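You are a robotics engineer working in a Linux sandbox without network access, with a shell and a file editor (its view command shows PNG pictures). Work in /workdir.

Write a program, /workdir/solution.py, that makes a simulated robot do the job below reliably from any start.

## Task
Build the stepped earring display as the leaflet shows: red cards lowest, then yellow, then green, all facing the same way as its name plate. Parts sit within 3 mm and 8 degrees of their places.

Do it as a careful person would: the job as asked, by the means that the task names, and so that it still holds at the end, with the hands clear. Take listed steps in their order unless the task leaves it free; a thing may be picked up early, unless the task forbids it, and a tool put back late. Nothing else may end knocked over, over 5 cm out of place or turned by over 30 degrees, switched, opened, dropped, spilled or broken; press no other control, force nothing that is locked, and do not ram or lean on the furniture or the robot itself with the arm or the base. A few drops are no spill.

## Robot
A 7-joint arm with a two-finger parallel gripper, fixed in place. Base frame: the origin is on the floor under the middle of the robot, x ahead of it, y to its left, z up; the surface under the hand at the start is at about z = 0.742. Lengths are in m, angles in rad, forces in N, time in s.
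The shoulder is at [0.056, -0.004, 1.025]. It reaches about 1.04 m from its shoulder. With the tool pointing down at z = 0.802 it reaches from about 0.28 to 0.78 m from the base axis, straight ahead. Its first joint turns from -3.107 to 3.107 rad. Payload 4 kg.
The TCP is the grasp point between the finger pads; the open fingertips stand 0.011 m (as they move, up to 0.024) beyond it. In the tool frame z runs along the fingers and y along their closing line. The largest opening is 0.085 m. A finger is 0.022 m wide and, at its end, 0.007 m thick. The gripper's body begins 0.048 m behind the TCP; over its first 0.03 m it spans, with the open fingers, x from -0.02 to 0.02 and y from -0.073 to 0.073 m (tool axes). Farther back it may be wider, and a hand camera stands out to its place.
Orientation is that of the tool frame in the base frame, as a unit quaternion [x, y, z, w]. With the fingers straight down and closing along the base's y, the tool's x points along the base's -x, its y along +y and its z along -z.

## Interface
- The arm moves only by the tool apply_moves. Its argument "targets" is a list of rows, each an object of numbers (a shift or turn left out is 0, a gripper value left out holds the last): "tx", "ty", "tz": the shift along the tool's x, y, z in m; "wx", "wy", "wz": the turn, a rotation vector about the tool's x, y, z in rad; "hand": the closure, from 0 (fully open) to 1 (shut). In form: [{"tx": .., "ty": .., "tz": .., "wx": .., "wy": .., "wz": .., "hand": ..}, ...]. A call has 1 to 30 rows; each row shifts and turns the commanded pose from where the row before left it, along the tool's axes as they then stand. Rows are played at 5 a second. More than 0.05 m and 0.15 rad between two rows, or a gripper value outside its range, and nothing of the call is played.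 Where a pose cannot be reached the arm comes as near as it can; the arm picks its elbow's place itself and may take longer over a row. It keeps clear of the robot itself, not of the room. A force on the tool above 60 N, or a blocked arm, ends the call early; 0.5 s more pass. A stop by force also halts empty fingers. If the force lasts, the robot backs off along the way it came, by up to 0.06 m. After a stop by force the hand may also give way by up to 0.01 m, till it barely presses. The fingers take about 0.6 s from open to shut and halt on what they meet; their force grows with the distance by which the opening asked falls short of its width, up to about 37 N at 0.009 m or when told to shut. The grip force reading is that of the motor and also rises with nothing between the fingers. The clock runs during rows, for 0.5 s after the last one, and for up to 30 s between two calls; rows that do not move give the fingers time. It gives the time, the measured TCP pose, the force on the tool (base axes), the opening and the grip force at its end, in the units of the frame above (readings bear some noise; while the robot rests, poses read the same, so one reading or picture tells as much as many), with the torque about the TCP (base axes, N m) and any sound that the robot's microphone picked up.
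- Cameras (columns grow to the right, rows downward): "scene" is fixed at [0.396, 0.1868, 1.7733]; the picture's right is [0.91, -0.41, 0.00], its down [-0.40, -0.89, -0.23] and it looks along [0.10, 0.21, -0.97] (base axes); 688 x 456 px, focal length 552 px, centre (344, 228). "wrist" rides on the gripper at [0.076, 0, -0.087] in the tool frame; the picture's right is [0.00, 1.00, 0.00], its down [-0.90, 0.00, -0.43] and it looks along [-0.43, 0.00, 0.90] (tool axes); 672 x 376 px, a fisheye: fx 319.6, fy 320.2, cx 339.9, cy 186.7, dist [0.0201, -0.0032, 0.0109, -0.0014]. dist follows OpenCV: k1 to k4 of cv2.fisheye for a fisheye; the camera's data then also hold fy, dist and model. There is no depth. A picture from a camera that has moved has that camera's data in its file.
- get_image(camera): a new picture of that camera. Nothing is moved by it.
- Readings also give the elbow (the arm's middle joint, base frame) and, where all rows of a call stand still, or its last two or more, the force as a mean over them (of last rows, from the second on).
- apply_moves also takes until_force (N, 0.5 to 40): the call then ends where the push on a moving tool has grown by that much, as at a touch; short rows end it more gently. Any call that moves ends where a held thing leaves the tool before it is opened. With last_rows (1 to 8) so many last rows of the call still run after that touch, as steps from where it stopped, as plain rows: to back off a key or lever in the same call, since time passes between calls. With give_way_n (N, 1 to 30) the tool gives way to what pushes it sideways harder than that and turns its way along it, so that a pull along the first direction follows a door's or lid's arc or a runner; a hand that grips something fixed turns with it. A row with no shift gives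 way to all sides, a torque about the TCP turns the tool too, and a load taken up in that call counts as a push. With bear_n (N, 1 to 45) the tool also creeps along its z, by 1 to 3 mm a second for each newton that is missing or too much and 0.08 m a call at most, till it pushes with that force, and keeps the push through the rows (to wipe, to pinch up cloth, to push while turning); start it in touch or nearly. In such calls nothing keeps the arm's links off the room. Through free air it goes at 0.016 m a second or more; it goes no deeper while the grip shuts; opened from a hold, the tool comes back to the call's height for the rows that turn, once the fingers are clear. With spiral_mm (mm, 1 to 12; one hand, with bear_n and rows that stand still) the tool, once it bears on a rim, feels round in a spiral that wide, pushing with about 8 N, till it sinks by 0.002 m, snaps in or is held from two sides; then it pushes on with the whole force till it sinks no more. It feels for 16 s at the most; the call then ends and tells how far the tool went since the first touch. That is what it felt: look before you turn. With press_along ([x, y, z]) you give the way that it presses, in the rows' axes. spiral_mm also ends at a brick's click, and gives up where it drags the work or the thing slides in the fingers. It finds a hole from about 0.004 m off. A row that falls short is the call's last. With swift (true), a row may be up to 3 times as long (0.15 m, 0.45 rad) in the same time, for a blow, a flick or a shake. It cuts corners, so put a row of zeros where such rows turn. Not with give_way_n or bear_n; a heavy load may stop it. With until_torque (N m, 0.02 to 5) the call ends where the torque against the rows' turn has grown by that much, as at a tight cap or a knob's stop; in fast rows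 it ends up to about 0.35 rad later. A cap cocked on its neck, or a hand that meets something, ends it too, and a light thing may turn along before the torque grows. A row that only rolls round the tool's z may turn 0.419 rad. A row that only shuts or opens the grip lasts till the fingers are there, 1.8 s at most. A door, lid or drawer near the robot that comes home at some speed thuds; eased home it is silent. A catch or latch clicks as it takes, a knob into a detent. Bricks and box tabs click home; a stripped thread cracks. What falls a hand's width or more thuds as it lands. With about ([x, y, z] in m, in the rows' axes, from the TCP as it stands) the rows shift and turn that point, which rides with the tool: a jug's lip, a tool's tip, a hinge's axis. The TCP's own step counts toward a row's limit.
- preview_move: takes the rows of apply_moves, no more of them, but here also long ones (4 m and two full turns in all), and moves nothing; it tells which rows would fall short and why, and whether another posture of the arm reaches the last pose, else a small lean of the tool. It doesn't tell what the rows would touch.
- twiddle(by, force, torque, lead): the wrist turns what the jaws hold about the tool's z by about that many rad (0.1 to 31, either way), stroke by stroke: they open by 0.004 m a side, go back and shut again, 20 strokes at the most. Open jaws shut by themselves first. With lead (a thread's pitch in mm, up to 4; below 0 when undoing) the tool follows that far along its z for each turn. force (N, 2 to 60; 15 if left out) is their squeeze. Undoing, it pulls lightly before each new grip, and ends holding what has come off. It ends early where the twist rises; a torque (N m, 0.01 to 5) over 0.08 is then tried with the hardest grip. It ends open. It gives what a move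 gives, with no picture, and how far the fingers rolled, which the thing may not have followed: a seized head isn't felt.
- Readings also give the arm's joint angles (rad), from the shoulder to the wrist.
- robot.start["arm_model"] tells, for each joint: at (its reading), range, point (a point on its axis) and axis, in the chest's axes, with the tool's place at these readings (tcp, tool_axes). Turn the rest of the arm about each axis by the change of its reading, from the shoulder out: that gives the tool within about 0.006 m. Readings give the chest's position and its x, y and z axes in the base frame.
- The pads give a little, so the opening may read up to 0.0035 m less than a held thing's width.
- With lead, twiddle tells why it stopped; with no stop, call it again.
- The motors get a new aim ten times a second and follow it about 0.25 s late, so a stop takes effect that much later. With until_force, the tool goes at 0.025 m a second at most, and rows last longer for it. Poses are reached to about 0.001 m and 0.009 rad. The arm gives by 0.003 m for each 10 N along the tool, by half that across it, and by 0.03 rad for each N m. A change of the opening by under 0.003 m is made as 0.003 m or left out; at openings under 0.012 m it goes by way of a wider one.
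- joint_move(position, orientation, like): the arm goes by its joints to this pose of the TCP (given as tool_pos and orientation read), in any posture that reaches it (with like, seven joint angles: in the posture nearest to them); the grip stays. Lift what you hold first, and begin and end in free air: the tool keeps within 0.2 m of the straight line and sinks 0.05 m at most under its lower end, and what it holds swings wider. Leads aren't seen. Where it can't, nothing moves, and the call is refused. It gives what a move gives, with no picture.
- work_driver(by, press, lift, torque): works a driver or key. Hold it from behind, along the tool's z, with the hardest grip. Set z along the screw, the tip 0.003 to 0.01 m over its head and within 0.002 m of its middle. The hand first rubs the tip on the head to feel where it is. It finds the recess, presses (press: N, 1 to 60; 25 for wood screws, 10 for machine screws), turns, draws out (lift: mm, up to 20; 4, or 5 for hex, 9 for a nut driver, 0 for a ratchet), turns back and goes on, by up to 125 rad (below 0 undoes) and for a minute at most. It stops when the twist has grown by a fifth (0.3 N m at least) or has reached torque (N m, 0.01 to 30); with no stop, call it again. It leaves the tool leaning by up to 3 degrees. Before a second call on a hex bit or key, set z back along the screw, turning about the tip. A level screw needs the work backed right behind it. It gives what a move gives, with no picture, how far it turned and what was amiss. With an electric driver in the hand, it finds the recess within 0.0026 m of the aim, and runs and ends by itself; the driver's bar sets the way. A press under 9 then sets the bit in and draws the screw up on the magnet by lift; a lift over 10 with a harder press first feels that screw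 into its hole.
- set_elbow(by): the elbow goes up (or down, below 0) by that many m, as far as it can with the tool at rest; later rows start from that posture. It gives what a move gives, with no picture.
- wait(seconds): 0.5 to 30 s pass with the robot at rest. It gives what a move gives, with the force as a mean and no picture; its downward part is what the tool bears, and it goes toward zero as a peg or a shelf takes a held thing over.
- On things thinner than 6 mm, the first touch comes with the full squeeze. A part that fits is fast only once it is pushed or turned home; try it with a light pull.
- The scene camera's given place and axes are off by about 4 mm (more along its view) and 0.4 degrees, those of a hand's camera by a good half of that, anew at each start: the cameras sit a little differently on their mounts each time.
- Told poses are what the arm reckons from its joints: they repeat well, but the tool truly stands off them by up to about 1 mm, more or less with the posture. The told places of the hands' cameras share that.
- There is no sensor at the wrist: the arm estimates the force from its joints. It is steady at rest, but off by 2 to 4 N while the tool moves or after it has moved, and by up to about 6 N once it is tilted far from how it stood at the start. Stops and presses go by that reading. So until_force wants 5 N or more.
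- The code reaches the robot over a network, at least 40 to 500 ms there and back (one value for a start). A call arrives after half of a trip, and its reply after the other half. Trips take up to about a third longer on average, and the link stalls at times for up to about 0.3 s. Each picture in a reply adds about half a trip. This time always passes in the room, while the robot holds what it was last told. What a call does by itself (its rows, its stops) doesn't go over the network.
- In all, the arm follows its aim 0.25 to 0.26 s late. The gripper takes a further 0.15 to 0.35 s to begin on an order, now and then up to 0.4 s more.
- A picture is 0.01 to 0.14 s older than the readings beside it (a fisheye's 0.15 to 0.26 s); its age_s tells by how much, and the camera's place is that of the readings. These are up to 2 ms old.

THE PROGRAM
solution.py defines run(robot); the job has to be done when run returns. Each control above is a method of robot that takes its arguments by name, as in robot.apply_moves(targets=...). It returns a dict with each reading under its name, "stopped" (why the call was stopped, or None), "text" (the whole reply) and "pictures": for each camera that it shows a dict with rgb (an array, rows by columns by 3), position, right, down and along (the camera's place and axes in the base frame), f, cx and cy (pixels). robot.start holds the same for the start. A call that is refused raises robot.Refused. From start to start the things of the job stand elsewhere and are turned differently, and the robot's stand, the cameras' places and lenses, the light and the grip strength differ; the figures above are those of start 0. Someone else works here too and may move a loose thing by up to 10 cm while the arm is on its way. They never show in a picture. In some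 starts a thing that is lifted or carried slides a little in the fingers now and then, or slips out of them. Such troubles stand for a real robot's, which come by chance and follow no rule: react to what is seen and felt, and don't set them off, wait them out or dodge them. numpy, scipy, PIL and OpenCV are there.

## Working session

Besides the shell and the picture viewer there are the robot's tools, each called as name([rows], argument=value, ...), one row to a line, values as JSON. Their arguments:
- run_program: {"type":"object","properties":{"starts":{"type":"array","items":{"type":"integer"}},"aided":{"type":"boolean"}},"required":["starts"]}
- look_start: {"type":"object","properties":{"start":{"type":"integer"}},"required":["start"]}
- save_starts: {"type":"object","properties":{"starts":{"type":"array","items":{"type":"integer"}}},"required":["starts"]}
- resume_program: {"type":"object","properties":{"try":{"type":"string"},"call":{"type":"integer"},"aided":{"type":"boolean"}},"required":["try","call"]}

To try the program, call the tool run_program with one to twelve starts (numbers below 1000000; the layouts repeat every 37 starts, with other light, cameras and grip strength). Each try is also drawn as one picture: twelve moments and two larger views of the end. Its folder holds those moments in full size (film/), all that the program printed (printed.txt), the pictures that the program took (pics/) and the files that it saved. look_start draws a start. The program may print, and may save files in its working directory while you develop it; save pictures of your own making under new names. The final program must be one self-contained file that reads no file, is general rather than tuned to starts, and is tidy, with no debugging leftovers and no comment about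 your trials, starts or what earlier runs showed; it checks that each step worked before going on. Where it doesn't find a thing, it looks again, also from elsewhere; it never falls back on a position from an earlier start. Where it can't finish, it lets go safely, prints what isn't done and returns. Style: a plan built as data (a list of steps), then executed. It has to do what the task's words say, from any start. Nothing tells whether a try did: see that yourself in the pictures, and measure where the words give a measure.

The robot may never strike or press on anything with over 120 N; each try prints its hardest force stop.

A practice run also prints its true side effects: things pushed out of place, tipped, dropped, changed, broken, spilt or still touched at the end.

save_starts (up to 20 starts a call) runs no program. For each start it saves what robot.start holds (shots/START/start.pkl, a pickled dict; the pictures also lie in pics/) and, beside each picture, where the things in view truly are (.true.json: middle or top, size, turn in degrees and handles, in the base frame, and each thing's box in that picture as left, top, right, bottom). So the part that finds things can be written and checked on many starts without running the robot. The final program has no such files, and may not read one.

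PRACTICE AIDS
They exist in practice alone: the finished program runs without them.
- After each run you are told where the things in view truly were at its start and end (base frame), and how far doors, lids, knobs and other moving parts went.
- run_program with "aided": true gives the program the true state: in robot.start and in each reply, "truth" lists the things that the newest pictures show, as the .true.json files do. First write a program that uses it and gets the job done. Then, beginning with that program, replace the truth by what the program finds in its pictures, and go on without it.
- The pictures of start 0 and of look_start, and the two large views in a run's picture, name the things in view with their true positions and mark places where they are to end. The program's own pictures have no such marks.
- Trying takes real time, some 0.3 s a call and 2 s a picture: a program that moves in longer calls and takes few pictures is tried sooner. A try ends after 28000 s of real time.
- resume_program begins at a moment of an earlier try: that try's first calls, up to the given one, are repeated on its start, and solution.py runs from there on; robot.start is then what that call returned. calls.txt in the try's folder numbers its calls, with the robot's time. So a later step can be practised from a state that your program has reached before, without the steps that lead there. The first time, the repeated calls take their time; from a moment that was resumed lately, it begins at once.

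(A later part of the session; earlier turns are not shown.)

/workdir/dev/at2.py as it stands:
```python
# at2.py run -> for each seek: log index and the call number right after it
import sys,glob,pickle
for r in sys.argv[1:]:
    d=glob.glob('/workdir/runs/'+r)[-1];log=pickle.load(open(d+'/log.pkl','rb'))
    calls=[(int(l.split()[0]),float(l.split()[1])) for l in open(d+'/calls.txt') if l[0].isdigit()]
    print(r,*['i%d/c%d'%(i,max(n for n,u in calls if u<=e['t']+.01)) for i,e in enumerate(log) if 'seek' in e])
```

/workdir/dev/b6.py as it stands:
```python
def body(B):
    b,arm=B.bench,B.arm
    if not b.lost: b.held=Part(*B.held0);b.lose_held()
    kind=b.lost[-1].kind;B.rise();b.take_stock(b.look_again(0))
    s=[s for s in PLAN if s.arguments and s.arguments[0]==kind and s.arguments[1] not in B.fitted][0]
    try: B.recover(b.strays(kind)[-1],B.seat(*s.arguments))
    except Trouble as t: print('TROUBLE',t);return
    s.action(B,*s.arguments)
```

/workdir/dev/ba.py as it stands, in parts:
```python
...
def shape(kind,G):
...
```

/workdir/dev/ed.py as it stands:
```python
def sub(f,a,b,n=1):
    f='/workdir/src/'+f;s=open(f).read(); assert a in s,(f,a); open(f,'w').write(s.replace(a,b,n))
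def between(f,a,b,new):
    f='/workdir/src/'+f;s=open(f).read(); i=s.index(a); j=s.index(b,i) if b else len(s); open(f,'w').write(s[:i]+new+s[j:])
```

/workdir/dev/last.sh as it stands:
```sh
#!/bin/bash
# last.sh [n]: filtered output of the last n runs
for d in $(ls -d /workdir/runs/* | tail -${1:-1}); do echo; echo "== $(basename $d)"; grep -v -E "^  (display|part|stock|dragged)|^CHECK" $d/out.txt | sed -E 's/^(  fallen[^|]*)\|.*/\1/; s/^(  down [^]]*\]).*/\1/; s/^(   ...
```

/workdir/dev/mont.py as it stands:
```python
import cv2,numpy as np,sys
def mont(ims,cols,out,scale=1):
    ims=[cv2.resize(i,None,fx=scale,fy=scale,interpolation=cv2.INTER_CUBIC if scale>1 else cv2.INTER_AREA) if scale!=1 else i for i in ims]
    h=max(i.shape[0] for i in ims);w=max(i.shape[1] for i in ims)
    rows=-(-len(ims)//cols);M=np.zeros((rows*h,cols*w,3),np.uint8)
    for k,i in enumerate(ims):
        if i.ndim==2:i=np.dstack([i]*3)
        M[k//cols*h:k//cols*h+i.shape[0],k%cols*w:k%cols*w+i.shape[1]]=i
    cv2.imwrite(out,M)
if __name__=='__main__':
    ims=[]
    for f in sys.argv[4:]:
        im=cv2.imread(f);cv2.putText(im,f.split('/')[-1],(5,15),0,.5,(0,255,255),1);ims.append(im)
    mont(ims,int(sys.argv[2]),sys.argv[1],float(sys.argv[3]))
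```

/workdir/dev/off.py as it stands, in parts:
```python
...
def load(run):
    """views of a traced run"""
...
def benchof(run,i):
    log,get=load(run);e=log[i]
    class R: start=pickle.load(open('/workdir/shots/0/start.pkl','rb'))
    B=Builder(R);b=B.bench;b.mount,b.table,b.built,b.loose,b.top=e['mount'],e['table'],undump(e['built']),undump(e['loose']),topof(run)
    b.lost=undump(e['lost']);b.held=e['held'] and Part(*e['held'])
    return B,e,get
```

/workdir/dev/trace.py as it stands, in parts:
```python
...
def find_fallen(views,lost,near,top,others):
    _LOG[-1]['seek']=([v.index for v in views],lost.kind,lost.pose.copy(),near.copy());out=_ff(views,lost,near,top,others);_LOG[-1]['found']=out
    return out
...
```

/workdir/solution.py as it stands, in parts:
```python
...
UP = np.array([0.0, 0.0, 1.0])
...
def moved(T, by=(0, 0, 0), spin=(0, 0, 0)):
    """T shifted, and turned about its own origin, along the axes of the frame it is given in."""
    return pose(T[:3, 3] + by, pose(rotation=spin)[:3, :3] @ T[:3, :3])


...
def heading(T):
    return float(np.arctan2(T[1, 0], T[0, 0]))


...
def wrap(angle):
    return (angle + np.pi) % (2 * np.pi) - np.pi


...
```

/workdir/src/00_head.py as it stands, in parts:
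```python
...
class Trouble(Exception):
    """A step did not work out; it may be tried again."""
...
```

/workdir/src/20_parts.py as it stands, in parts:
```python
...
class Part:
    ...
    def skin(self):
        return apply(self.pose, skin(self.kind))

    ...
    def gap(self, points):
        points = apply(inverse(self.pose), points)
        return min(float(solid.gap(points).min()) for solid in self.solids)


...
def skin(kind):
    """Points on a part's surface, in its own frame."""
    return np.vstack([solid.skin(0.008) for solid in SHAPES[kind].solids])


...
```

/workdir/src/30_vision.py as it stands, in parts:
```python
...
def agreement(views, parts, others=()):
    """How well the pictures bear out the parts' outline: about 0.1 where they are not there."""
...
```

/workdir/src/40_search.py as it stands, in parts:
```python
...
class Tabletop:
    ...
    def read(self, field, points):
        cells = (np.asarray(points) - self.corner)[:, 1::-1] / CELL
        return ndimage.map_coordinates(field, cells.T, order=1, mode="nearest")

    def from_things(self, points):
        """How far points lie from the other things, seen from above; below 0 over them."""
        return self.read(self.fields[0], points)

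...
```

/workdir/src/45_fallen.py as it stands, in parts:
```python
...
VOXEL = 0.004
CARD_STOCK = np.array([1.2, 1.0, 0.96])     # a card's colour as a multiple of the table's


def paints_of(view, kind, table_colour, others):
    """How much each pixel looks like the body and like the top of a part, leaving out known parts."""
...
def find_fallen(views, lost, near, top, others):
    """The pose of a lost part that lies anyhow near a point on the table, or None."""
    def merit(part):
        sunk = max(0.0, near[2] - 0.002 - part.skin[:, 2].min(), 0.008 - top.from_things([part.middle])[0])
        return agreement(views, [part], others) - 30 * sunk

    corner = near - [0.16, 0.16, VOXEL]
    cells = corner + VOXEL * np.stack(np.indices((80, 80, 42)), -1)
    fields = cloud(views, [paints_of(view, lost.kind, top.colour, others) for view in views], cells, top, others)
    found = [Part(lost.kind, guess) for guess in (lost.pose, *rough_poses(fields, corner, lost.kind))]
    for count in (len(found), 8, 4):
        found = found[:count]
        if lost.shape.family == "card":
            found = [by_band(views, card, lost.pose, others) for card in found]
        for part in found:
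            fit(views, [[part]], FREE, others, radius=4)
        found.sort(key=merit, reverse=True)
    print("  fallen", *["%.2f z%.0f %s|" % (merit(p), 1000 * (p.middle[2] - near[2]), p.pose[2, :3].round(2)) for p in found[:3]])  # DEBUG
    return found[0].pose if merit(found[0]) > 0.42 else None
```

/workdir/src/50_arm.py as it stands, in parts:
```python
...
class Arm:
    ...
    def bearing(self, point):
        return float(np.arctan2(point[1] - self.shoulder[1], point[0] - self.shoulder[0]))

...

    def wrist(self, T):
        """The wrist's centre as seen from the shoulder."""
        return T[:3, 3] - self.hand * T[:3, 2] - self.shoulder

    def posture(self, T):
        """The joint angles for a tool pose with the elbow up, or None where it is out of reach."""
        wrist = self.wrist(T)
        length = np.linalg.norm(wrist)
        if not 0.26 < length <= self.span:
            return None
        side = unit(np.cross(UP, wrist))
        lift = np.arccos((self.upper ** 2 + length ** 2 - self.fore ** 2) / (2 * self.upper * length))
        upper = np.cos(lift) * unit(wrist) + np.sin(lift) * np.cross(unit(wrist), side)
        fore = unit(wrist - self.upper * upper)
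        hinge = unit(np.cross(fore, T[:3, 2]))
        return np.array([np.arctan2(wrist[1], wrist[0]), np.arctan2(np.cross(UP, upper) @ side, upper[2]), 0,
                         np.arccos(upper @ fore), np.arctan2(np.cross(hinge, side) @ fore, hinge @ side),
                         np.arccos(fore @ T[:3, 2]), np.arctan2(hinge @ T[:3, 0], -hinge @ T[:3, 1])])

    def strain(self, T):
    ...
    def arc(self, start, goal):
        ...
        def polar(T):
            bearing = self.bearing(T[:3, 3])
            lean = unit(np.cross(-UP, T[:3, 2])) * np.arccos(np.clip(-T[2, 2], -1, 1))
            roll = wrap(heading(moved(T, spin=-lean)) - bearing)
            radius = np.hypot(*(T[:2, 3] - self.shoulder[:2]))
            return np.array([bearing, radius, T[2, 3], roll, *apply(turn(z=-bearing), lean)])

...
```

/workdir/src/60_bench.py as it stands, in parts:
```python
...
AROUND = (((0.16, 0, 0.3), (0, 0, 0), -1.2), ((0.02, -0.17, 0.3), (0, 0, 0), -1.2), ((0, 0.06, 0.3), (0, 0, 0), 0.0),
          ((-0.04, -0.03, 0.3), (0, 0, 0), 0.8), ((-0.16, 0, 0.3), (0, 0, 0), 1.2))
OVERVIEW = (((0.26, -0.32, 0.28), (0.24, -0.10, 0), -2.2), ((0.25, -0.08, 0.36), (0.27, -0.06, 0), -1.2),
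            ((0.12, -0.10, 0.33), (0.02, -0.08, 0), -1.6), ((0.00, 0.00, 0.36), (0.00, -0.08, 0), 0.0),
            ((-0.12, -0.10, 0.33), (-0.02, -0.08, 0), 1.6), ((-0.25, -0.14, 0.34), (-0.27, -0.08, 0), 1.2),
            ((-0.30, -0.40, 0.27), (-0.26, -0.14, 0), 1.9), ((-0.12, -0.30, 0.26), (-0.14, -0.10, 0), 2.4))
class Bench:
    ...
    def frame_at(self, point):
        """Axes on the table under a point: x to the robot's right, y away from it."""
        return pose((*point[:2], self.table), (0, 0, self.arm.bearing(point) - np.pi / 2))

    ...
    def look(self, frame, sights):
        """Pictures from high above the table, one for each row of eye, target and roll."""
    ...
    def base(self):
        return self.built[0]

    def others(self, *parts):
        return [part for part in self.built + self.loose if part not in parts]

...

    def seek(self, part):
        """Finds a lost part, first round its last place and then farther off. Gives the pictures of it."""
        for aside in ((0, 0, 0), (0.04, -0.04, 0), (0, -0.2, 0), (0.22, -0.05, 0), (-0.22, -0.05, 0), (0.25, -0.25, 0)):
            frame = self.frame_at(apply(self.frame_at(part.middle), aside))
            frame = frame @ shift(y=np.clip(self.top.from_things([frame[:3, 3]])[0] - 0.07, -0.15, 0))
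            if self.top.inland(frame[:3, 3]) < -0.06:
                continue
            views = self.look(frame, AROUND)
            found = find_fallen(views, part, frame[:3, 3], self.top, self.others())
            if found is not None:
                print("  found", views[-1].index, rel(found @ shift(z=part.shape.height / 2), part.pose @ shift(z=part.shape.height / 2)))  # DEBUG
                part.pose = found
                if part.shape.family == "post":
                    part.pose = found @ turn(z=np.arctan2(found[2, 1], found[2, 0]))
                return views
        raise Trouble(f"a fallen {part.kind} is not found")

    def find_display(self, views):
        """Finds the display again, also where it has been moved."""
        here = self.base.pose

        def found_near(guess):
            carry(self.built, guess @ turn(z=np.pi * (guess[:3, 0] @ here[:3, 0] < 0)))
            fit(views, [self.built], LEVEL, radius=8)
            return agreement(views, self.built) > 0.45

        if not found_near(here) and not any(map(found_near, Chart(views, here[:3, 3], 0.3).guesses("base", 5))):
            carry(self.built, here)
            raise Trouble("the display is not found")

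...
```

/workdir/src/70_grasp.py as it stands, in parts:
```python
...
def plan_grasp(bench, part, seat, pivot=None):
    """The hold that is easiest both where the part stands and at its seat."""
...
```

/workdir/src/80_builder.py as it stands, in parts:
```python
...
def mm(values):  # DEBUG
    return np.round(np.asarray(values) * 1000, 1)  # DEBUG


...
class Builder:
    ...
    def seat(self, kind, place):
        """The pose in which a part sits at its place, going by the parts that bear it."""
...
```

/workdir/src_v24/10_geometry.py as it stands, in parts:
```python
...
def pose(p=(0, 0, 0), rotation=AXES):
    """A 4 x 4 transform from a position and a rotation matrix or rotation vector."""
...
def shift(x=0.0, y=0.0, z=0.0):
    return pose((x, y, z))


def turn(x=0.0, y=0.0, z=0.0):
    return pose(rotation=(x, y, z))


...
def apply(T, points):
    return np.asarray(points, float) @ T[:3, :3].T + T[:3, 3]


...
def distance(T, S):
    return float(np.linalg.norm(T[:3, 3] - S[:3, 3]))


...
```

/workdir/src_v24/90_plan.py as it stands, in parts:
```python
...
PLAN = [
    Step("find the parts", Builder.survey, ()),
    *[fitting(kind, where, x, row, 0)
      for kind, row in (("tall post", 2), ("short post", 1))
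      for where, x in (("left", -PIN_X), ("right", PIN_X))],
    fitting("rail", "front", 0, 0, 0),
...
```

```bash
cd /workdir && tail -8 runs/034_start85/moves.txt; dev/last.sh 1; python dev/at2.py '034*'; cat dev/off.py
```

```text
159 apply_moves 3 t 1195.4 [577.2  34.7 989.2] q [-0.25  0.6  -0.56  1.3   0.31  1.32  0.41] F [0.2, 0.0, 1.3] op 0.0851 
160 apply_moves 21 t 1200.2 [568.1 -40.2 973.3] q [-0.29  0.57 -0.11  1.35 -0.18  1.27 -1.21] F [1.5, -0.6, 0.5] op 0.0851 
162 apply_moves 7 t 1202.5 [489.7  53.5 939.5] q [ 0.35  0.22  0.07  2.1   0.46  0.52 -1.78] F [1.0, -0.1, -1.1] op 0.0851 
164 apply_moves 14 t 1206.1 [558.9  25.8 950.2] q [-0.16  0.52 -0.33  1.51  0.19  1.08 -0.16] F [2.1, 0.9, 0.8] op 0.0851 
166 apply_moves 11 t 1209.1 [519.2  10.9 941.7] q [-0.5   0.38 -0.61  1.88  0.23  0.7   0.74] F [1.6, -1.1, 1.3] op 0.0851 
168 apply_moves 12 t 1212.3 [563.8  93.5 973.6] q [-0.01  0.64 -0.61  1.33  0.59  1.4   0.9 ] F [0.3, -0.4, 0.6] op 0.0851 
170 apply_moves 30 t 1227.3 [515.7 -19.4 812.9] q [-1.75  2.2  -1.28  2.07  0.91  0.33  2.9 ] F [0.9, 1.6, 3.9] op 0.0288 
171 apply_moves 4 t 1228.3 [516.2 -18.6 789.7] q [-1.75  2.2  -1.23  2.04  0.8   0.32  3.05] F [-0.5, 0.7, 3.8] op 0.0288 

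== 034_start85

R fallen 0.90 z12 [-0.36 -0.93 -0.08]; found 12; direct 162.3 side inf; route 8 of 86 cost 0.89 [-42. 0. 0.]; push 0.4 [-34.4 -36.3 -0. ] lean 0.00; touched False -5.4 1.0; F 1.0; slid 50.4 [2.8, -0.3, -0.5] ;
R fallen 0.90 z11 [-0.37 -0.93 -0.01]; found 17; direct 98.5 side inf; route 9 of 79 cost 0.65 [-54. -24. 0.]; push 0.4 [-33.8 -36.9 -0. ] lean 0.35; touched False -7.4 3.7; F 3.7; slid 49.8 [2.6, 2.7, 2.4] ;
R fallen 0.89 z10 [-0.36 -0.93 -0.02]; found 22; direct 102.1 side inf; route 9 of 79 cost 0.65 [-54. -24. 0.]; push 0.4 [-32.9 -37.7 -0. ] lean 0.35; touched False -6.9 2.2; F 2.2; slid 50.0 [1.2, 1.9, 2.6] ;
R fallen 0.88 z10 [-0.36 -0.93 -0.01]; found 27; direct 101.2 side inf; route 9 of 79 cost 0.65 [-54. -24. 0.]; push 0.6 [33. 37.5 0. ] lean 0.35; touched False -7.1 0.8; F 0.8; slid 50.2 [0.5, -1.6, 0.1] ;
R fallen 0.86 z3 [-0.01 -1. -0.01]; found 32; direct 138.5 side inf; route 5 of 80 cost 0.93 [-30. 0. 0.]; press 1.0 [-30. 0. 0.] lean 0.25; touched True -0.9 2.8; F 5.2; slid 29.5 [0.8, -2.0, 4.4] ;
R fallen 0.88 z2 [ 0.01 -1. -0.01]; found 37; direct 141.7 side inf; route 13 of 75 cost 0.58 [-42. -78. 0.]; press 0.9 [-42. -78. 0.] lean 0.25; touched True -0.7 3.5; F 5.8; slid 88.5 [0.5, 1.3, 4.4] ;
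R fallen 0.89 z2 [ 0.01 -1. -0. ]; found 42; direct 83.0 side inf; route 62 of 62 cost 0.48 [ 252. -372. 0.]; press 0.6 [ 252. -372. 0.] lean 0.00; touched True -1.0 2.1; F 4.9; slid 445.9 [-0.4, 2.2, 6.0] ;
R fallen 0.90 z2 [ 0.01 -1. -0.01]; found 47; direct 41.4 side inf; edge 3 [-0. -0.2 0. -0. 0. -4.2] 0.8555393993418857; at edge -25.0 [-36.8 -31.7 -86.5]; press 0.5 [-36.8 -31.7 -86.5] lean 0.00; touched True -0.2 3.9; F 6.6; slid 47.6 [1.5, 1.1, 5.4] ;
R fallen 0.87 z1 [ 0. -1. -0.03]; found 52; direct 0.9 side inf; edge 3 [-0. 0.6 0. -0. 0. -3.7] 0.776927660576536; at edge 22.2 [-1. -0.9 -6.5]; grasp 0.9;
TROUBLE the arm fell short of its goal034* i12/c382 i17/c399 i22/c415 i27/c431 i32/c447 i37/c464 i42/c481 i47/c501 i52/c518
import sys,glob,json,pickle,time
sys.path.insert(0,'/workdir/dev')
from mont import mont
for f in sorted(glob.glob('/workdir/src/*.py')): exec(compile(open(f).read(),f,'exec'))
np.set_printoptions(precision=2,suppress=True,linewidth=200)
NAMES={'display base':'base','card rail':'rail'}
def truth(start):
    T={}
    for c in('scene','wrist'):
        for t in json.load(open(f'/workdir/shots/{start}/pics/000_{c}.true.json'))['things']: T[(t['name'],tuple(t['centre']))]=t
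    return [Part(NAMES.get(t['name'],t['name'].replace(' earring','')),pose((*t['centre'][:2],t['foot_top_z'][0]),(0,0,np.radians(t['yaw']))),'card' in t['name'][-4:]) for t in T.values()]
def toolof(r): return pose(r["tool_pos"], Rotation.from_quat(r["orientation"]).as_matrix())
def draw(v,parts,scale=1,crop=None):
    im=cv2.resize(v.rgb[:,:,::-1].astype(np.uint8),None,fx=scale,fy=scale,interpolation=cv2.INTER_CUBIC)
    for p in parts:
        for x,y in (outline(v,[p],parts).pixels+.5)*scale-.5: im[int(round(y)),int(round(x))]=(255,0,255)
    if crop: im=im[int(crop[1]*scale):int(crop[3]*scale),int(crop[0]*scale):int(crop[2]*scale)]
    return im
import os
def undump(L): return [Part(*x) for x in L]
def load(run):
    """views of a traced run"""
    d=glob.glob(f'/workdir/runs/{run}')[-1];log=pickle.load(open(d+'/log.pkl','rb'))
    files=sorted(glob.glob(d+'/pics/*_wrist.json'),key=lambda f:int(os.path.basename(f).split("_")[0]))[-len(log):]
    def get(i,mount=None):
        e=log[i];j=json.load(open(files[i]));j=j.get('camera',j) if isinstance(j.get('camera'),dict) else j
        j['rgb']=cv2.imread(files[i][:-4]+'png')[:,:,::-1]
        v=View(j,e['mount'] if mount is None else mount,e['tool'],e['opening'],e['held'] and Part(e['held'][0],e['tool']@e['held'][1]))
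        assert np.linalg.norm(v.told[:3,3]-e['eye'])<3e-4
        v.index=i
        return v
    return log,get
class Replay:
    """plays back the replies of a traced run"""
    class Refused(Exception): pass
    def __init__(s,run):
        d=glob.glob(f'/workdir/runs/{run}')[-1]
        s.calls=[c for c in pickle.load(open(d+'/calls.pkl','rb')) if c[1]!='get_image']
        s.files=sorted(glob.glob(d+'/pics/*.json'),key=lambda f:int(os.path.basename(f).split('_')[0]))[2:]
        s.start=pickle.load(open(d+'/start.pkl','rb')) if os.path.exists(d+'/start.pkl') else pickle.load(open(f"/workdir/shots/{d.split('start')[-1]}/start.pkl",'rb'))
    def get_image(s,camera):
        f=s.files.pop(0);j=json.load(open(f));j['rgb']=cv2.imread(f[:-4]+'png')[:,:,::-1]
        return {'pictures':{camera:j}}
    def __getattr__(s,name): return lambda **k: s.calls.pop(0)[3]
_count=itertools.count();_snap=Bench.snap
def _snap2(self):
    v=_snap(self);v.index=next(_count);return v
Bench.snap=_snap2

def topof(run):
    top=Tabletop.__new__(Tabletop);top.__dict__.update(pickle.load(open(glob.glob(f'/workdir/runs/{run}')[-1]+'/top.pkl','rb')));return top
def benchof(run,i):
    log,get=load(run);e=log[i]
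    class R: start=pickle.load(open('/workdir/shots/0/start.pkl','rb'))
    B=Builder(R);b=B.bench;b.mount,b.table,b.built,b.loose,b.top=e['mount'],e['table'],undump(e['built']),undump(e['loose']),topof(run)
    b.lost=undump(e['lost']);b.held=e['held'] and Part(*e['held'])
    return B,e,get
```

```bash
cd /workdir && tail -28 runs/032_start50/moves.txt | cut -c1-150; cat > /tmp/a.py <<'E'
exec(open('/workdir/dev/off.py').read())
B,e,get=benchof('034*',52);b=B.bench
card=Part(e['seek'][1],e['found'])
print(card.pose, b.top.edge, b.arm.shoulder)
s=[s for s in PLAN if s.arguments and s.arguments[0]==card.kind]
for st in s:
    g=plan_grasp(b,card,B.seat(*st.arguments));print(g.cost,g.pick[:3].round(2).tolist(),b.arm.posture(g.pick),b.arm.posture(g.put))
st=pickle.load(open('/workdir/shots/0/start.pkl','rb'));print(st['arm_model']['range'])
E
python /tmp/a.py
```

```text
110 apply_moves 13 t 656.9 [505.8 143.9 949.3] q [-0.04  0.48 -0.52  1.62  0.28  1.05 -0.25] F [1.0, -0.2, -0.2] op 0.0853 
112 apply_moves 11 t 659.9 [469.9 119.4 941.4] q [-0.42  0.36 -0.82  1.97  0.32  0.69  0.66] F [2.3, -0.5, 0.4] op 0.0853 
114 apply_moves 12 t 663.0 [492.4 211.  973. ] q [ 0.15  0.63 -0.78  1.44  0.65  1.41  0.82] F [2.0, -0.6, 0.3] op 0.0853 
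116 apply_moves 15 t 674.5 [501.4 172.3 783.8] q [ 0.02  0.81 -0.55  1.73  0.58  0.77  0.22] F [0.5, -1.6, -1.1] op 0.0161 
117 apply_moves 16 t 677.6 [501.6 172.7 769.5] q [ 0.04  0.83 -0.53  1.74  0.59  0.74  0.21] F [1.6, -0.6, 0.5] op 0.0161 stopped in row 12: the force
118 apply_moves 18 t 681.8 [475.1 125.5 769.1] q [-0.05  0.77 -0.51  1.89  0.61  0.63  0.2 ] F [0.1, 2.6, 6.5] op 0.0161 
119 apply_moves 5 t 683.4 [474.2 125.2 778.1] q [-0.05  0.75 -0.52  1.89  0.59  0.66  0.21] F [1.4, 0.6, -0.5] op 0.0161 
120 apply_moves 12 t 686.4 [475.  126.2 989.2] q [-0.2   0.44 -0.72  1.61  0.31  1.21  0.46] F [1.2, -1.3, 2.0] op 0.0161 
121 apply_moves 3 t 688.6 [474.9 126.4 988.4] q [-0.2   0.44 -0.72  1.61  0.31  1.21  0.46] F [1.6, -1.5, 1.2] op 0.0853 
122 apply_moves 22 t 693.6 [486.   52.9 974. ] q [-0.2   0.41 -0.23  1.61 -0.14  1.19 -1.24] F [1.4, 0.9, -0.5] op 0.0853 
124 apply_moves 10 t 696.4 [431.3 129.2 942.3] q [ 0.2   0.25 -0.29  1.97  0.28  0.82 -1.42] F [1.5, -0.6, 0.8] op 0.0853 
126 apply_moves 13 t 699.7 [459.5 113.4 949. ] q [-0.13  0.38 -0.55  1.79  0.24  0.99 -0.23] F [1.2, 1.1, 0.7] op 0.0853 
128 apply_moves 11 t 702.7 [447.2 100.9 945.4] q [-0.39  0.35 -0.78  1.91  0.28  0.87  0.63] F [2.1, -0.5, 1.6] op 0.0853 
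130 apply_moves 12 t 705.9 [451.5 181.2 973.4] q [ 0.07  0.54 -0.82  1.59  0.61  1.36  0.8 ] F [1.5, -0.4, 1.0] op 0.0853 
132 apply_moves 30 t 719.3 [439.6  79.3 968.7] q [-1.41  1.   -1.3   2.29 -0.56  0.36  0.95] F [2.4, -1.2, -1.5] op 0.0 
133 apply_moves 19 t 723.7 [430.   49.5 693.6] q [-1.49  1.95 -0.72  1.83 -0.37  0.67  1.19] F [4.5, -0.9, -2.0] op 0.0 
135 apply_moves 19 t 728.3 [433.8  54.2 742.8] q [-1.5   1.88 -0.78  1.96 -0.4   0.59  1.15] F [3.7, -1.0, -1.4] op 0.0289 
136 apply_moves 10 t 730.9 [451.7  85.1 744.1] q [-1.45  1.94 -0.84  1.97 -0.42  0.49  1.16] F [3.0, -2.2, -2.6] op 0.0289 
137 apply_moves 3 t 732.9 [451.5  85.1 744.2] q [-1.45  1.94 -0.83  1.97 -0.42  0.49  1.16] F [4.1, -0.2, -1.1] op 0.0023 
138 apply_moves 6 t 734.7 [451.7  85.1 763.2] q [-1.45  1.91 -0.86  2.02 -0.44  0.46  1.15] F [3.1, -0.4, -0.5] op 0.0023 
140 apply_moves 24 t 740.3 [324.2 593.  918.3] q [ 1.26  0.95  0.32  0.78 -0.26  1.45 -1.59] F [2.0, -0.2, -0.4] op 0.0023 
141 apply_moves 3 t 741.5 [324.6 592.2 918.8] q [ 1.26  0.94  0.32  0.79 -0.26  1.44 -1.59] F [0.5, 0.3, -0.4] op 0.0023 
143 apply_moves 3 t 743.0 [371.1 562.6 918.6] q [ 1.17  0.92  0.31  0.83 -0.26  1.42 -1.5 ] F [1.4, -0.5, 0.0] op 0.0023 
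144 apply_moves 3 t 744.2 [371.4 562.4 917.2] q [ 1.18  0.92  0.31  0.83 -0.25  1.42 -1.5 ] F [0.9, -1.2, 1.3] op 0.0023 
146 apply_moves 23 t 749.7 [370.8 564.1 890.5] q [ 1.18  0.95  0.31  0.87 -0.26  1.36 -1.49] F [1.8, 0.1, 1.8] op 0.0023 stopped in row 23: the force 
147 apply_moves 3 t 751.1 [370.8 564.1 890.5] q [ 1.18  0.95  0.31  0.87 -0.26  1.36 -1.49] F [1.8, 0.4, 1.3] op 0.0161 
148 apply_moves 7 t 753.1 [370.2 564.  940.7] q [ 1.17  0.92  0.31  0.77 -0.25  1.49 -1.51] F [2.7, -0.2, -1.4] op 0.0161 
150 apply_moves 7 t 756.1 [295.6 545.5 930.8] q [ 1.3   0.78  0.31  1.09 -0.23  1.31 -1.58] F [0.8, 0.3, -0.2] op 0.0603 
[[-0.65  0.03 -0.76  0.59]
 [ 0.76  0.02 -0.65  0.05]
 [ 0.   -1.   -0.03  0.74]
 [ 0.    0.    0.    1.  ]] [[ 0.65  0.76  0.    0.36]
 [-0.76  0.65  0.    0.26]
 [ 0.    0.    1.    0.74]
 [ 0.    0.    0.    1.  ]] [0.06 0.   1.02]
0.871675382766392 [[-0.65, -0.03, 0.76, 0.54], [0.76, -0.02, 0.65, 0.0], [0.0, 1.0, 0.03, 0.74]] [-0.67  1.56  0.    1.91 -1.73  1.66 -1.24] [0.61 1.   0.   0.83 0.   1.31 1.76]
0.7801190965069233 [[-0.65, -0.03, 0.76, 0.54], [0.76, -0.02, 0.65, 0.0], [0.0, 1.0, 0.03, 0.74]] [-0.67  1.56  0.    1.91 -1.73  1.66 -1.24] [0.71 0.98 0.   0.89 0.   1.28 1.67]
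0.2825450447267265 [[-0.65, -0.03, 0.76, 0.54], [0.76, -0.02, 0.65, 0.0], [0.0, 1.0, 0.03, 0.74]] [-0.67  1.56  0.    1.91 -1.73  1.66 -1.24] [ 0.8   0.97  0.    0.91 -0.    1.27  1.57]
[[-3.05433, 3.05433], [-2.19911, 2.19911], [-3.05433, 3.05433], [0.03491, 2.53073], [-3.05433, 3.05433], [-2.04204, 2.04204], [-3.05433, 3.05433]]
```

```bash
cd /workdir && cat > /tmp/e.py <<'E'
exec(open('/workdir/dev/ed.py').read())
sub('50_arm.py','''    def wrist(self, T):''','''    def roll(self, T):
        """How far the hand is turned about itself from having its camera on the side away from the robot."""
        return wrap(np.arctan2(T[1, 0] + T[0, 1], T[0, 0] - T[1, 1]) - self.bearing(T[:3, 3]))

    def wrist(self, T):''')
sub('50_arm.py','''        return np.array([np.arctan2(wrist[1], wrist[0]), np.arctan2(np.cross(UP, upper) @ side, upper[2]), 0,
                         np.arccos(upper @ fore), np.arctan2(np.cross(hinge, side) @ fore, hinge @ side),
                         np.arccos(fore @ T[:3, 2]), np.arctan2(hinge @ T[:3, 0], -hinge @ T[:3, 1])])
''','''        twist = np.arctan2(np.cross(hinge, side) @ fore, hinge @ side)
        rest = self.roll(T) - twist
        return np.array([np.arctan2(wrist[1], wrist[0]), np.arctan2(np.cross(UP, upper) @ side, upper[2]), 0,
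                         np.arccos(upper @ fore), twist, np.arccos(fore @ T[:3, 2]),
                         rest + wrap(np.arctan2(hinge @ T[:3, 0], -hinge @ T[:3, 1]) - rest)])
''')
sub('50_arm.py','''            roll = wrap(heading(moved(T, spin=-lean)) - bearing)
''','')
sub('50_arm.py','T[2, 3], roll, *apply','T[2, 3], self.roll(T), *apply')
E
python /tmp/e.py; python /tmp/a.py | tail -4; python dev/mk.py dev/b6.py '016_start9:42' '017_start41:14' '020_start50:46' '020_start62:21' '034*:52'; ls -la solution.py
```

```text
0.871675382766392 [[0.65, 0.03, 0.76, 0.54], [-0.76, 0.02, 0.65, 0.0], [-0.0, -1.0, 0.03, 0.74]] [-0.67  1.56  0.    1.91 -1.73  1.66  1.9 ] [ 0.61  1.    0.    0.83  0.    1.31 -1.38]
0.7801190965069233 [[0.65, 0.03, 0.76, 0.54], [-0.76, 0.02, 0.65, 0.0], [-0.0, -1.0, 0.03, 0.74]] [-0.67  1.56  0.    1.91 -1.73  1.66  1.9 ] [ 0.71  0.98  0.    0.89  0.    1.28 -1.47]
0.2825450447267265 [[0.65, 0.03, 0.76, 0.54], [-0.76, 0.02, 0.65, 0.0], [-0.0, -1.0, 0.03, 0.74]] [-0.67  1.56  0.    1.91 -1.73  1.66  1.9 ] [ 0.8   0.97  0.    0.91 -0.    1.27 -1.57]
[[-3.05433, 3.05433], [-2.19911, 2.19911], [-3.05433, 3.05433], [0.03491, 2.53073], [-3.05433, 3.05433], [-2.04204, 2.04204], [-3.05433, 3.05433]]
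-rw-r--r-- 1 agent agent 169473 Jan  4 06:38 solution.py
```

resume_program(try="034_start85", call=518)

```text
start 85: the program ran to its end; ended at 1399 s after 80 calls; force stops 0; side effects: none; picture: runs/035_start85/film.png
truly, at the start (base frame, m): display base middle [0.581, 0.45, 0.758], turned 136.0 degrees; short post middle [0.607, 0.21, 0.765], turned 118.0 degrees; short post middle [0.69, 0.319, 0.765], turned 97.0 degrees; tall post middle [0.657, 0.134, 0.78], turned -132.0 degrees; tall post middle [0.502, 0.233, 0.78], turned -108.0 degrees; card rail middle [0.35, 0.359, 0.751], turned -53.0 degrees; card rail middle [0.405, 0.378, 0.751], turned -49.0 degrees; card rail middle [0.433, 0.429, 0.751], turned -47.0 degrees; red earring card middle [0.299, 0.647, 0.778], turned -49.0 degrees; red earring card middle [0.258, 0.511, 0.778], turned -49.0 degrees; red earring card middle [0.394, 0.628, 0.778], turned -49.0 degrees; yellow earring card middle [0.208, 0.569, 0.778], turned -49.0 degrees; yellow earring card middle [0.349, 0.589, 0.778], turned -49.0 degrees; yellow earring card middle [0.391, 0.725, 0.778], turned -49.0 degrees; green earring card middle [0.254, 0.608, 0.778], turned -49.0 degrees; green earring card middle [0.345, 0.686, 0.778], turned -49.0 degrees
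truly, at the end (base frame, m): display base middle [0.553, 0.422, 0.758], turned 136.0 degrees; short post middle [0.478, 0.495, 0.781], turned -61.0 degrees; short post middle [0.629, 0.35, 0.781], turned -112.0 degrees; tall post middle [0.591, 0.31, 0.796], turned 14.0 degrees; card rail middle [0.516, 0.383, 0.827], turned -44.0 degrees; card rail middle [0.553, 0.423, 0.797], turned -44.0 degrees; card rail middle [0.591, 0.462, 0.767], turned 136.0 degrees; red earring card middle [0.299, 0.647, 0.778], turned -49.0 degrees; red earring card middle [0.258, 0.511, 0.778], turned -49.0 degrees; red earring card middle [0.394, 0.628, 0.778], turned -49.0 degrees; yellow earring card middle [0.596, 0.38, 0.824], turned 137.0 degrees; yellow earring card middle [0.349, 0.589, 0.778], turned -49.0 degrees; yellow earring card middle [0.391, 0.725, 0.778], turned -49.0 degrees; green earring card middle [0.563, 0.338, 0.858], turned 136.0 degrees; green earring card middle [0.471, 0.426, 0.854], turned 137.0 degrees; green earring card middle [0.303, 0.55, 0.778], turned -49.0 degrees
cpu 23 pics 26
```

resume_program(try="017_start41", call=36)

```text
start 41: the program ran to its end; ended at 202 s after 47 calls; force stops 0; side effects: none; picture: runs/036_start41/film.png
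truly, at the start (base frame, m): display base middle [0.394, 0.479, 0.749], turned -40.0 degrees; short post middle [0.527, 0.163, 0.756], turned -93.0 degrees; short post middle [0.56, 0.322, 0.756], turned -71.0 degrees; tall post middle [0.48, 0.263, 0.771], turned -15.0 degrees; tall post middle [0.457, 0.569, 0.771], turned -51.0 degrees; card rail middle [0.234, 0.293, 0.742], turned -34.0 degrees; card rail middle [0.26, 0.354, 0.742], turned -43.0 degrees; card rail middle [0.297, 0.393, 0.742], turned -39.0 degrees; red earring card middle [0.13, 0.587, 0.769], turned -40.0 degrees; red earring card middle [0.112, 0.446, 0.769], turned -40.0 degrees; red earring card middle [0.226, 0.585, 0.769], turned -40.0 degrees; yellow earring card middle [0.053, 0.495, 0.769], turned -40.0 degrees; yellow earring card middle [0.188, 0.539, 0.769], turned -40.0 degrees; yellow earring card middle [0.206, 0.68, 0.769], turned -40.0 degrees; green earring card middle [0.091, 0.541, 0.769], turned -40.0 degrees; green earring card middle [0.168, 0.634, 0.769], turned -40.0 degrees
truly, at the end (base frame, m): display base middle [0.394, 0.479, 0.749], turned -39.0 degrees; short post middle [0.56, 0.322, 0.756], turned -71.0 degrees; tall post middle [0.367, 0.474, 0.761], turned -100.0 degrees; tall post middle [0.457, 0.569, 0.771], turned -51.0 degrees; card rail middle [0.234, 0.293, 0.742], turned -34.0 degrees; card rail middle [0.26, 0.354, 0.742], turned -43.0 degrees; card rail middle [0.297, 0.393, 0.742], turned -39.0 degrees; red earring card middle [0.13, 0.587, 0.769], turned -40.0 degrees; red earring card middle [0.226, 0.585, 0.769], turned -40.0 degrees; yellow earring card middle [0.053, 0.495, 0.769], turned -40.0 degrees; yellow earring card middle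 [0.188, 0.539, 0.769], turned -40.0 degrees; yellow earring card middle [0.206, 0.68, 0.769], turned -40.0 degrees; green earring card middle [0.091, 0.541, 0.769], turned -40.0 degrees; green earring card middle [0.168, 0.634, 0.769], turned -40.0 degrees; green earring card middle [0.15, 0.493, 0.769], turned -40.0 degrees; yellow syringe barrel middle [0.649, 0.088, 0.786], turned 140.0 degrees
cpu 19 pics 18
```

resume_program(try="020_start62", call=57)

```text
start 62: the program ran to its end; ended at 305 s after 72 calls; force stops 0; side effects: none; picture: runs/037_start62/film.png
truly, at the start (base frame, m): display base middle [0.497, 0.353, 0.749], turned -60.0 degrees; short post middle [0.52, 0.173, 0.756], turned 127.0 degrees; short post middle [0.548, 0.052, 0.756], turned -105.0 degrees; tall post middle [0.578, -0.007, 0.771], turned 127.0 degrees; tall post middle [0.573, 0.207, 0.771], turned -174.0 degrees; card rail middle [0.369, 0.133, 0.742], turned 139.0 degrees; card rail middle [0.59, 0.153, 0.742], turned 38.0 degrees; card rail middle [0.398, 0.256, 0.742], turned -52.0 degrees; red earring card middle [0.263, 0.53, 0.769], turned -56.0 degrees; red earring card middle [0.206, 0.4, 0.769], turned -56.0 degrees; red earring card middle [0.356, 0.501, 0.769], turned -56.0 degrees; yellow earring card middle [0.164, 0.463, 0.769], turned -56.0 degrees; yellow earring card middle [0.306, 0.467, 0.769], turned -56.0 degrees; yellow earring card middle [0.363, 0.597, 0.769], turned -56.0 degrees; green earring card middle [0.214, 0.497, 0.769], turned -56.0 degrees; green earring card middle [0.313, 0.564, 0.769], turned -56.0 degrees
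truly, at the end (base frame, m): display base middle [0.497, 0.353, 0.749], turned -60.0 degrees; short post middle [0.52, 0.173, 0.756], turned 127.0 degrees; short post middle [0.548, 0.052, 0.756], turned -105.0 degrees; tall post middle [0.492, 0.471, 0.787], turned 7.0 degrees; tall post middle [0.584, 0.239, 0.754], turned -176.0 degrees; card rail middle [0.369, 0.133, 0.742], turned 139.0 degrees; card rail middle [0.59, 0.153, 0.742], turned 38.0 degrees; card rail middle [0.398, 0.256, 0.742], turned -52.0 degrees; red earring card middle [0.263, 0.53, 0.769], turned -56.0 degrees; red earring card middle [0.206, 0.4, 0.769], turned -56.0 degrees; red earring card middle [0.356, 0.501, 0.769], turned -56.0 degrees; yellow earring card middle [0.164, 0.463, 0.769], turned -56.0 degrees; yellow earring card middle [0.306, 0.467, 0.769], turned -56.0 degrees; yellow earring card middle [0.363, 0.597, 0.769], turned -56.0 degrees; green earring card middle [0.214, 0.497, 0.769], turned -56.0 degrees; green earring card middle [0.313, 0.564, 0.769], turned -56.0 degrees
cpu 30 pics 33
```

```bash
cd /workdir && dev/last.sh 3
```

```text
== 035_start85

R fallen 0.87 z1 [ 0. -1. -0.03]; found 12; direct 0.9 side inf; edge 3 [ 0. 0.4 0. -0. 0. -8.3] 0.7691727047768471; at edge 22.1 [-1. -0.9 -7. ]; grasp 0.9; shut 2.3 [-1.2, -1.2, 5.8];
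yellow card [-0.06 0. 0.05] 1309.8 down [ 0.9 -0.7 19. -1.5 -6.2 1.5]; SLID by touch 8.9; down [-0.4 -0.4 10.6 8.5 6.5 -0.8]; down [ 0.5 -0.4 10.3 0.3 5.4 -5.7]; down [-0.3 -0.3 11. -2.6 -8.7 3.9]; down [ 0.2 -0.1 10.7 -6.3 0.6 -3.4]; down [ 0.1 -0.9 9.9 2.9 4.3 7.5]; SLID by touch -0.2; down [ 0.1 0.1 11.3 1.4 8. -4. ]; down [-0. -0.6 10.5 2.2 -4.6 -3.2]; down [ 0.3 0.2 11. -1.9 0.2 4.8]; SPIRAL stopped in row 3: it sank and bears again, or is held from two sides; the commanded pose is now the measured one [-0.0021,; down [ 3.6 -0.9 0. -0.8 2.8 7.4]; PLACED 25 [ 1.3 1.3 -0. -46.8 0.2 2.8] 0.68 0.63;
== 036_start41

R fallen 0.29 z89 [-0.87 -0.5 0.07]; fallen 0.43 z18 [ 0.78 -0.61 -0.14]; found 17; direct 11.3 side 2.7; shut 0.0 [2.7, -1.0, -0.9];
TROUBLE the fingers have missed the tall post
== 037_start62

R fallen 0.35 z42 [ 0.35 0.29 -0.89]; fallen 0.30 z10 [ 0.43 -0.9 -0.03]; fallen 0.12 z143 [-0.98 -0.11 0.17]; fallen 0.13 z179 [ 0.61 0.43 -0.66]; fallen 0.25 z32 [-0.79 0.48 -0.38];
TROUBLE a fallen tall post is not found
```

```bash
cd /workdir && cat dev/t12.py dev/crop3.py; python dev/t12.py '036*'; ls -t /tmp/*.png pics | head -3
```

```text
# t12.py [-r] run ... : draws (and with -r recomputes) every find_fallen call
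exec(open('/workdir/dev/off.py').read())
ims=[];redo='-r' in sys.argv
for a in [a for a in sys.argv[1:] if a[0]!='-']:
    r,*only=a.split(':');log,get=load(r);top=topof(r)
    for i,e in enumerate(log):
        if 'seek' in e and (not only or str(i) in only[0].split(',')):
            idx,kind,last,near=e['seek'];V=[get(k) for k in idx];others=undump(e['built'])+undump(e['loose'])
            if redo: print(r,i,end='')
            T=find_fallen(V,Part(kind,last),near,top,others) if redo else e['found']
            P=Part(kind,T if T is not None else pose(near));h=60 if T is not None else 150
            for v in (V if '-a' in sys.argv else [V[1],V[3]]):
                c=np.clip(v.project(P.middle),(h,h),(672-h,376-h));s=110/h;im=draw(v,[P]*(T is not None),s,(*(c-h),*(c+h)))[:218,:218].copy()
                cv2.putText(im,f'{r[:3]}:{i}',(3,12),0,.45,(255,0,0),1);ims.append(im)
mont(ims,5 if '-a' in sys.argv else 6,'pics/m1.png')
exec(open('/workdir/dev/off.py').read())
# crop3.py cols scale x0 y0 x1 y1 drawflag run:i,i,i ...
ims=[];box=tuple(map(int,sys.argv[3:7]))
for a in sys.argv[8:]:
    run,idx=a.split(':');log,get=load(run)
    for i in map(int,idx.split(',')):
        v=get(i);parts=([v.held] if v.held else [])+undump(log[i]['built'])+undump(log[i]['loose'])
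        ims.append(draw(v,parts if int(sys.argv[7]) else [],float(sys.argv[2]),box).copy())
        cv2.putText(ims[-1],run[-2:]+':'+str(i),(5,15),0,.5,(255,0,0),2)
mont(ims,int(sys.argv[1]),'pics/m1.png')
pics:
m1.png
m2.pngls: cannot access '/tmp/*.png': No such file or directory
```

```bash
cd /workdir && python dev/crop3.py 3 0.7 0 0 672 376 0 '036*:8,9,10' '037*:8,9,12'
```

```text
(no output)
```

View /workdir/pics/m1.png

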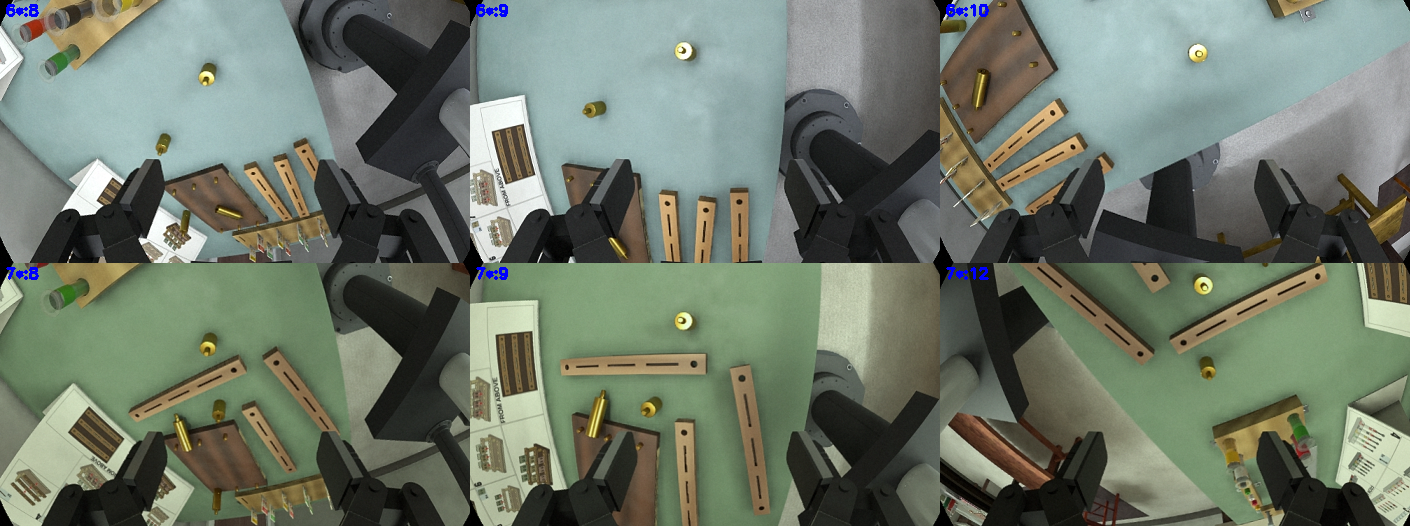

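```bash
cd /workdir && cat > /tmp/a.py <<'E'
exec(open('/workdir/dev/off.py').read())
for r in ('036*','037*'):
    log,get=load(r)
    for i,e in enumerate(log):
        if 'seek' in e: print(r,i,e['seek'][3],e['seek'][2][:3,3])
E
python /tmp/a.py; python dev/crop3.py 3 0.7 0 0 672 376 0 '036*:13,14,15' '037*:28,29,30'
```

```text
036* 12 [0.48 0.17 0.73] [0.48 0.18 0.91]
036* 17 [0.45 0.11 0.73] [0.48 0.18 0.91]
037* 12 [0.5  0.06 0.73] [0.51 0.07 0.91]
037* 17 [0.47 0.02 0.73] [0.51 0.07 0.91]
037* 22 [0.31 0.04 0.73] [0.51 0.07 0.91]
037* 27 [ 0.49 -0.16  0.73] [0.51 0.07 0.91]
037* 32 [0.42 0.28 0.73] [0.51 0.07 0.91]
```

View /workdir/pics/m1.png

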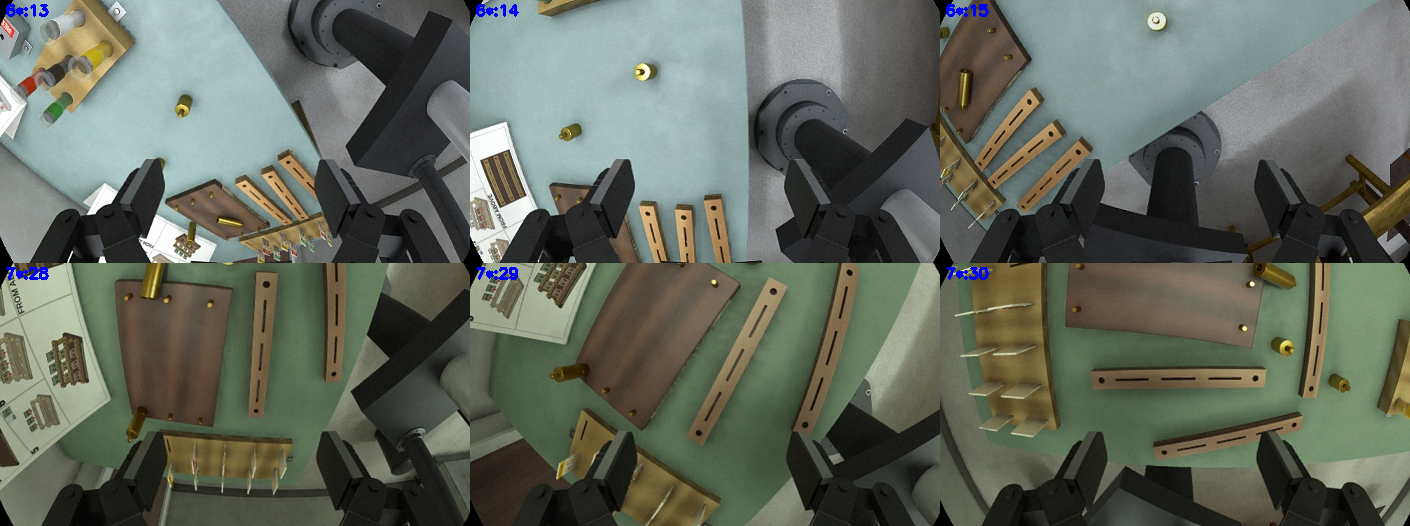

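```bash
cd /workdir && python dev/t12.py -a '036*:17'
```

```text
(no output)
```

View /workdir/pics/m1.png

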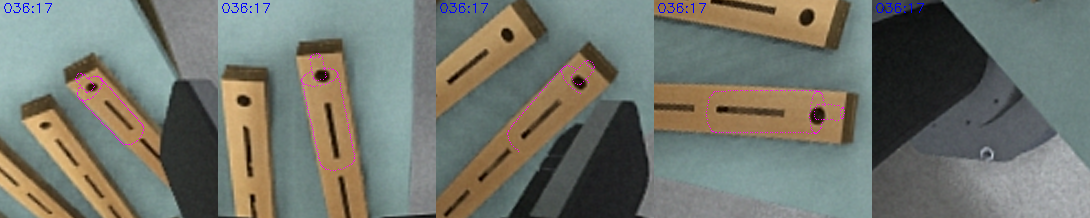

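```bash
cd /workdir && cat > /tmp/e.py <<'E'
exec(open('/workdir/dev/ed.py').read())
sub('45_fallen.py','''    """The pose of a lost part that lies anyhow near a point on the table, or None."""
    def merit(part):
        sunk = max(0.0, near[2] - 0.002 - part.skin[:, 2].min(), 0.008 - top.from_things([part.middle])[0])
        return agreement(views, [part], others) - 30 * sunk
''','''    """The likeliest pose of a lost part that lies anyhow near a point on the table."""
    def merit(part):
        points = part.skin
        gaps = [points[:, 2].min() - near[2], top.from_things([part.middle])[0] - 0.01]
        gaps += [other.gap(points) for other in others if distance(other.pose, part.pose) < 0.22]
        return agreement(views, [part], others) + 30 * min(0.0, min(gaps) + 0.002)
''')
sub('45_fallen.py','''    return found[0].pose if merit(found[0]) > 0.42 else None
''','''    return Sighting(merit(found[0]), found[0])
''')
sub('45_fallen.py','''of the table's
''','''of the table's

Sighting = namedtuple("Sighting", "merit part")
''')
between('60_bench.py','    def seek(self','    def find_display','''    def haunts(self, part):
        """Where to look for a lost part: at its last place, then at the likeliest places of the whole table."""
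        yield part.middle
        frame = self.frame_at(self.base.middle)
        views = self.look(frame, OVERVIEW)
        tiles = apply(frame, list(itertools.product((-0.375, -0.125, 0.125, 0.375), (-0.25, 0), [0])))
        sightings = [find_fallen(views, part, tile, self.top, self.others()) for tile in tiles]
        for sighting in sorted(sightings, key=lambda sighting: -sighting.merit)[:4]:
            yield sighting.part.middle
        yield apply(self.frame_at(part.middle), (0.04, -0.04, 0))

    def seek(self, part):
        """Finds out how a lost part lies. Gives the pictures of it."""
        for place in self.haunts(part):
            frame = self.frame_at(place) @ shift(y=np.clip(self.top.from_things([place])[0] - 0.07, -0.15, 0))
            views = self.look(frame, AROUND)
            merit, found = find_fallen(views, part, frame[:3, 3], self.top, self.others())
            if merit > 0.42:
                print("  found", views[-1].index, mm(found.middle))  # DEBUG
                part.pose = found.pose
                if part.shape.family == "post":
                    part.pose = part.pose @ turn(z=np.arctan2(part.pose[2, 1], part.pose[2, 0]))
                return views
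        raise Trouble(f"a fallen {part.kind} is not found")

''')
E
python /tmp/e.py; sed -i "s/_LOG\[-1\]\['found'\]=out/_LOG[-1]['found']=out.part.pose if out.merit>.42 else None/" dev/trace.py; sed -i 's/near,top,others) if redo/near,top,others).part.pose if redo/' dev/t12.py
sed -i 's/s\/^(  found \[0-9\]+).\*\/\\1\/; //' dev/last.sh; grep -c found dev/last.sh
cat > /tmp/a.py <<'E'
exec(open('/workdir/dev/off.py').read())
for r in ('036*','037*'):
    B,e,get=benchof(r,12);b=B.bench;views=[get(k) for k in range(8)];t=time.time()
    b.look=lambda *a: views
    print([mm(p) for p in b.haunts(b.lost[-1])],time.time()-t)
E
python /tmp/a.py | cut -c1-400 | sed -E 's/^(  fallen[^|]*)\|.*/\1/'
```

```text
0
  fallen 0.37 z107 [ 0.76 -0.65 -0.  ]
  fallen 0.11 z42 [ 0.54  0.29 -0.79]
  fallen 0.20 z110 [ 0.69 -0.23 -0.69]
  fallen 0.69 z27 [ 0.75  0.66 -0.  ]
  fallen 0.21 z87 [-0.95 -0.29  0.05]
  fallen 0.69 z27 [ 0.7   0.72 -0.  ]
  fallen 0.09 z132 [-0.69  0.11  0.72]
  fallen 0.18 z78 [0.31 0.65 0.7 ]
[array([476.1, 167. , 940.3]), array([374. , 471.4, 759.8]), array([374. , 471.4, 759.9]), array([ 41.6, 432.5, 840.2]), array([243. , 329.8, 819.9]), array([453.9, 114.9, 733. ])] 49.94552254676819
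  fallen 0.16 z15 [ 0.8  -0.6   0.03]
  fallen 0.21 z32 [ 0.47 -0.57 -0.67]
  fallen 0.19 z19 [-0.84 -0.51 -0.18]
  fallen 0.17 z13 [ 0.64  0.75 -0.15]
  fallen 0.10 z137 [-0.2   0.92  0.33]
  fallen 0.67 z23 [-0.46  0.76 -0.45]
  fallen 0.19 z91 [0.13 0.99 0.05]
  fallen 0.12 z53 [-0.13 -0.88 -0.47]
[array([503.9,  64.7, 937.8]), array([580.8, 245.3, 756.8]), array([391.2, 500.2, 765.5]), array([225.4, 409.3, 753.1]), array([643.4, -28.4, 824.8]), array([470.1,  19.4, 733.8])] 54.41908931732178
```

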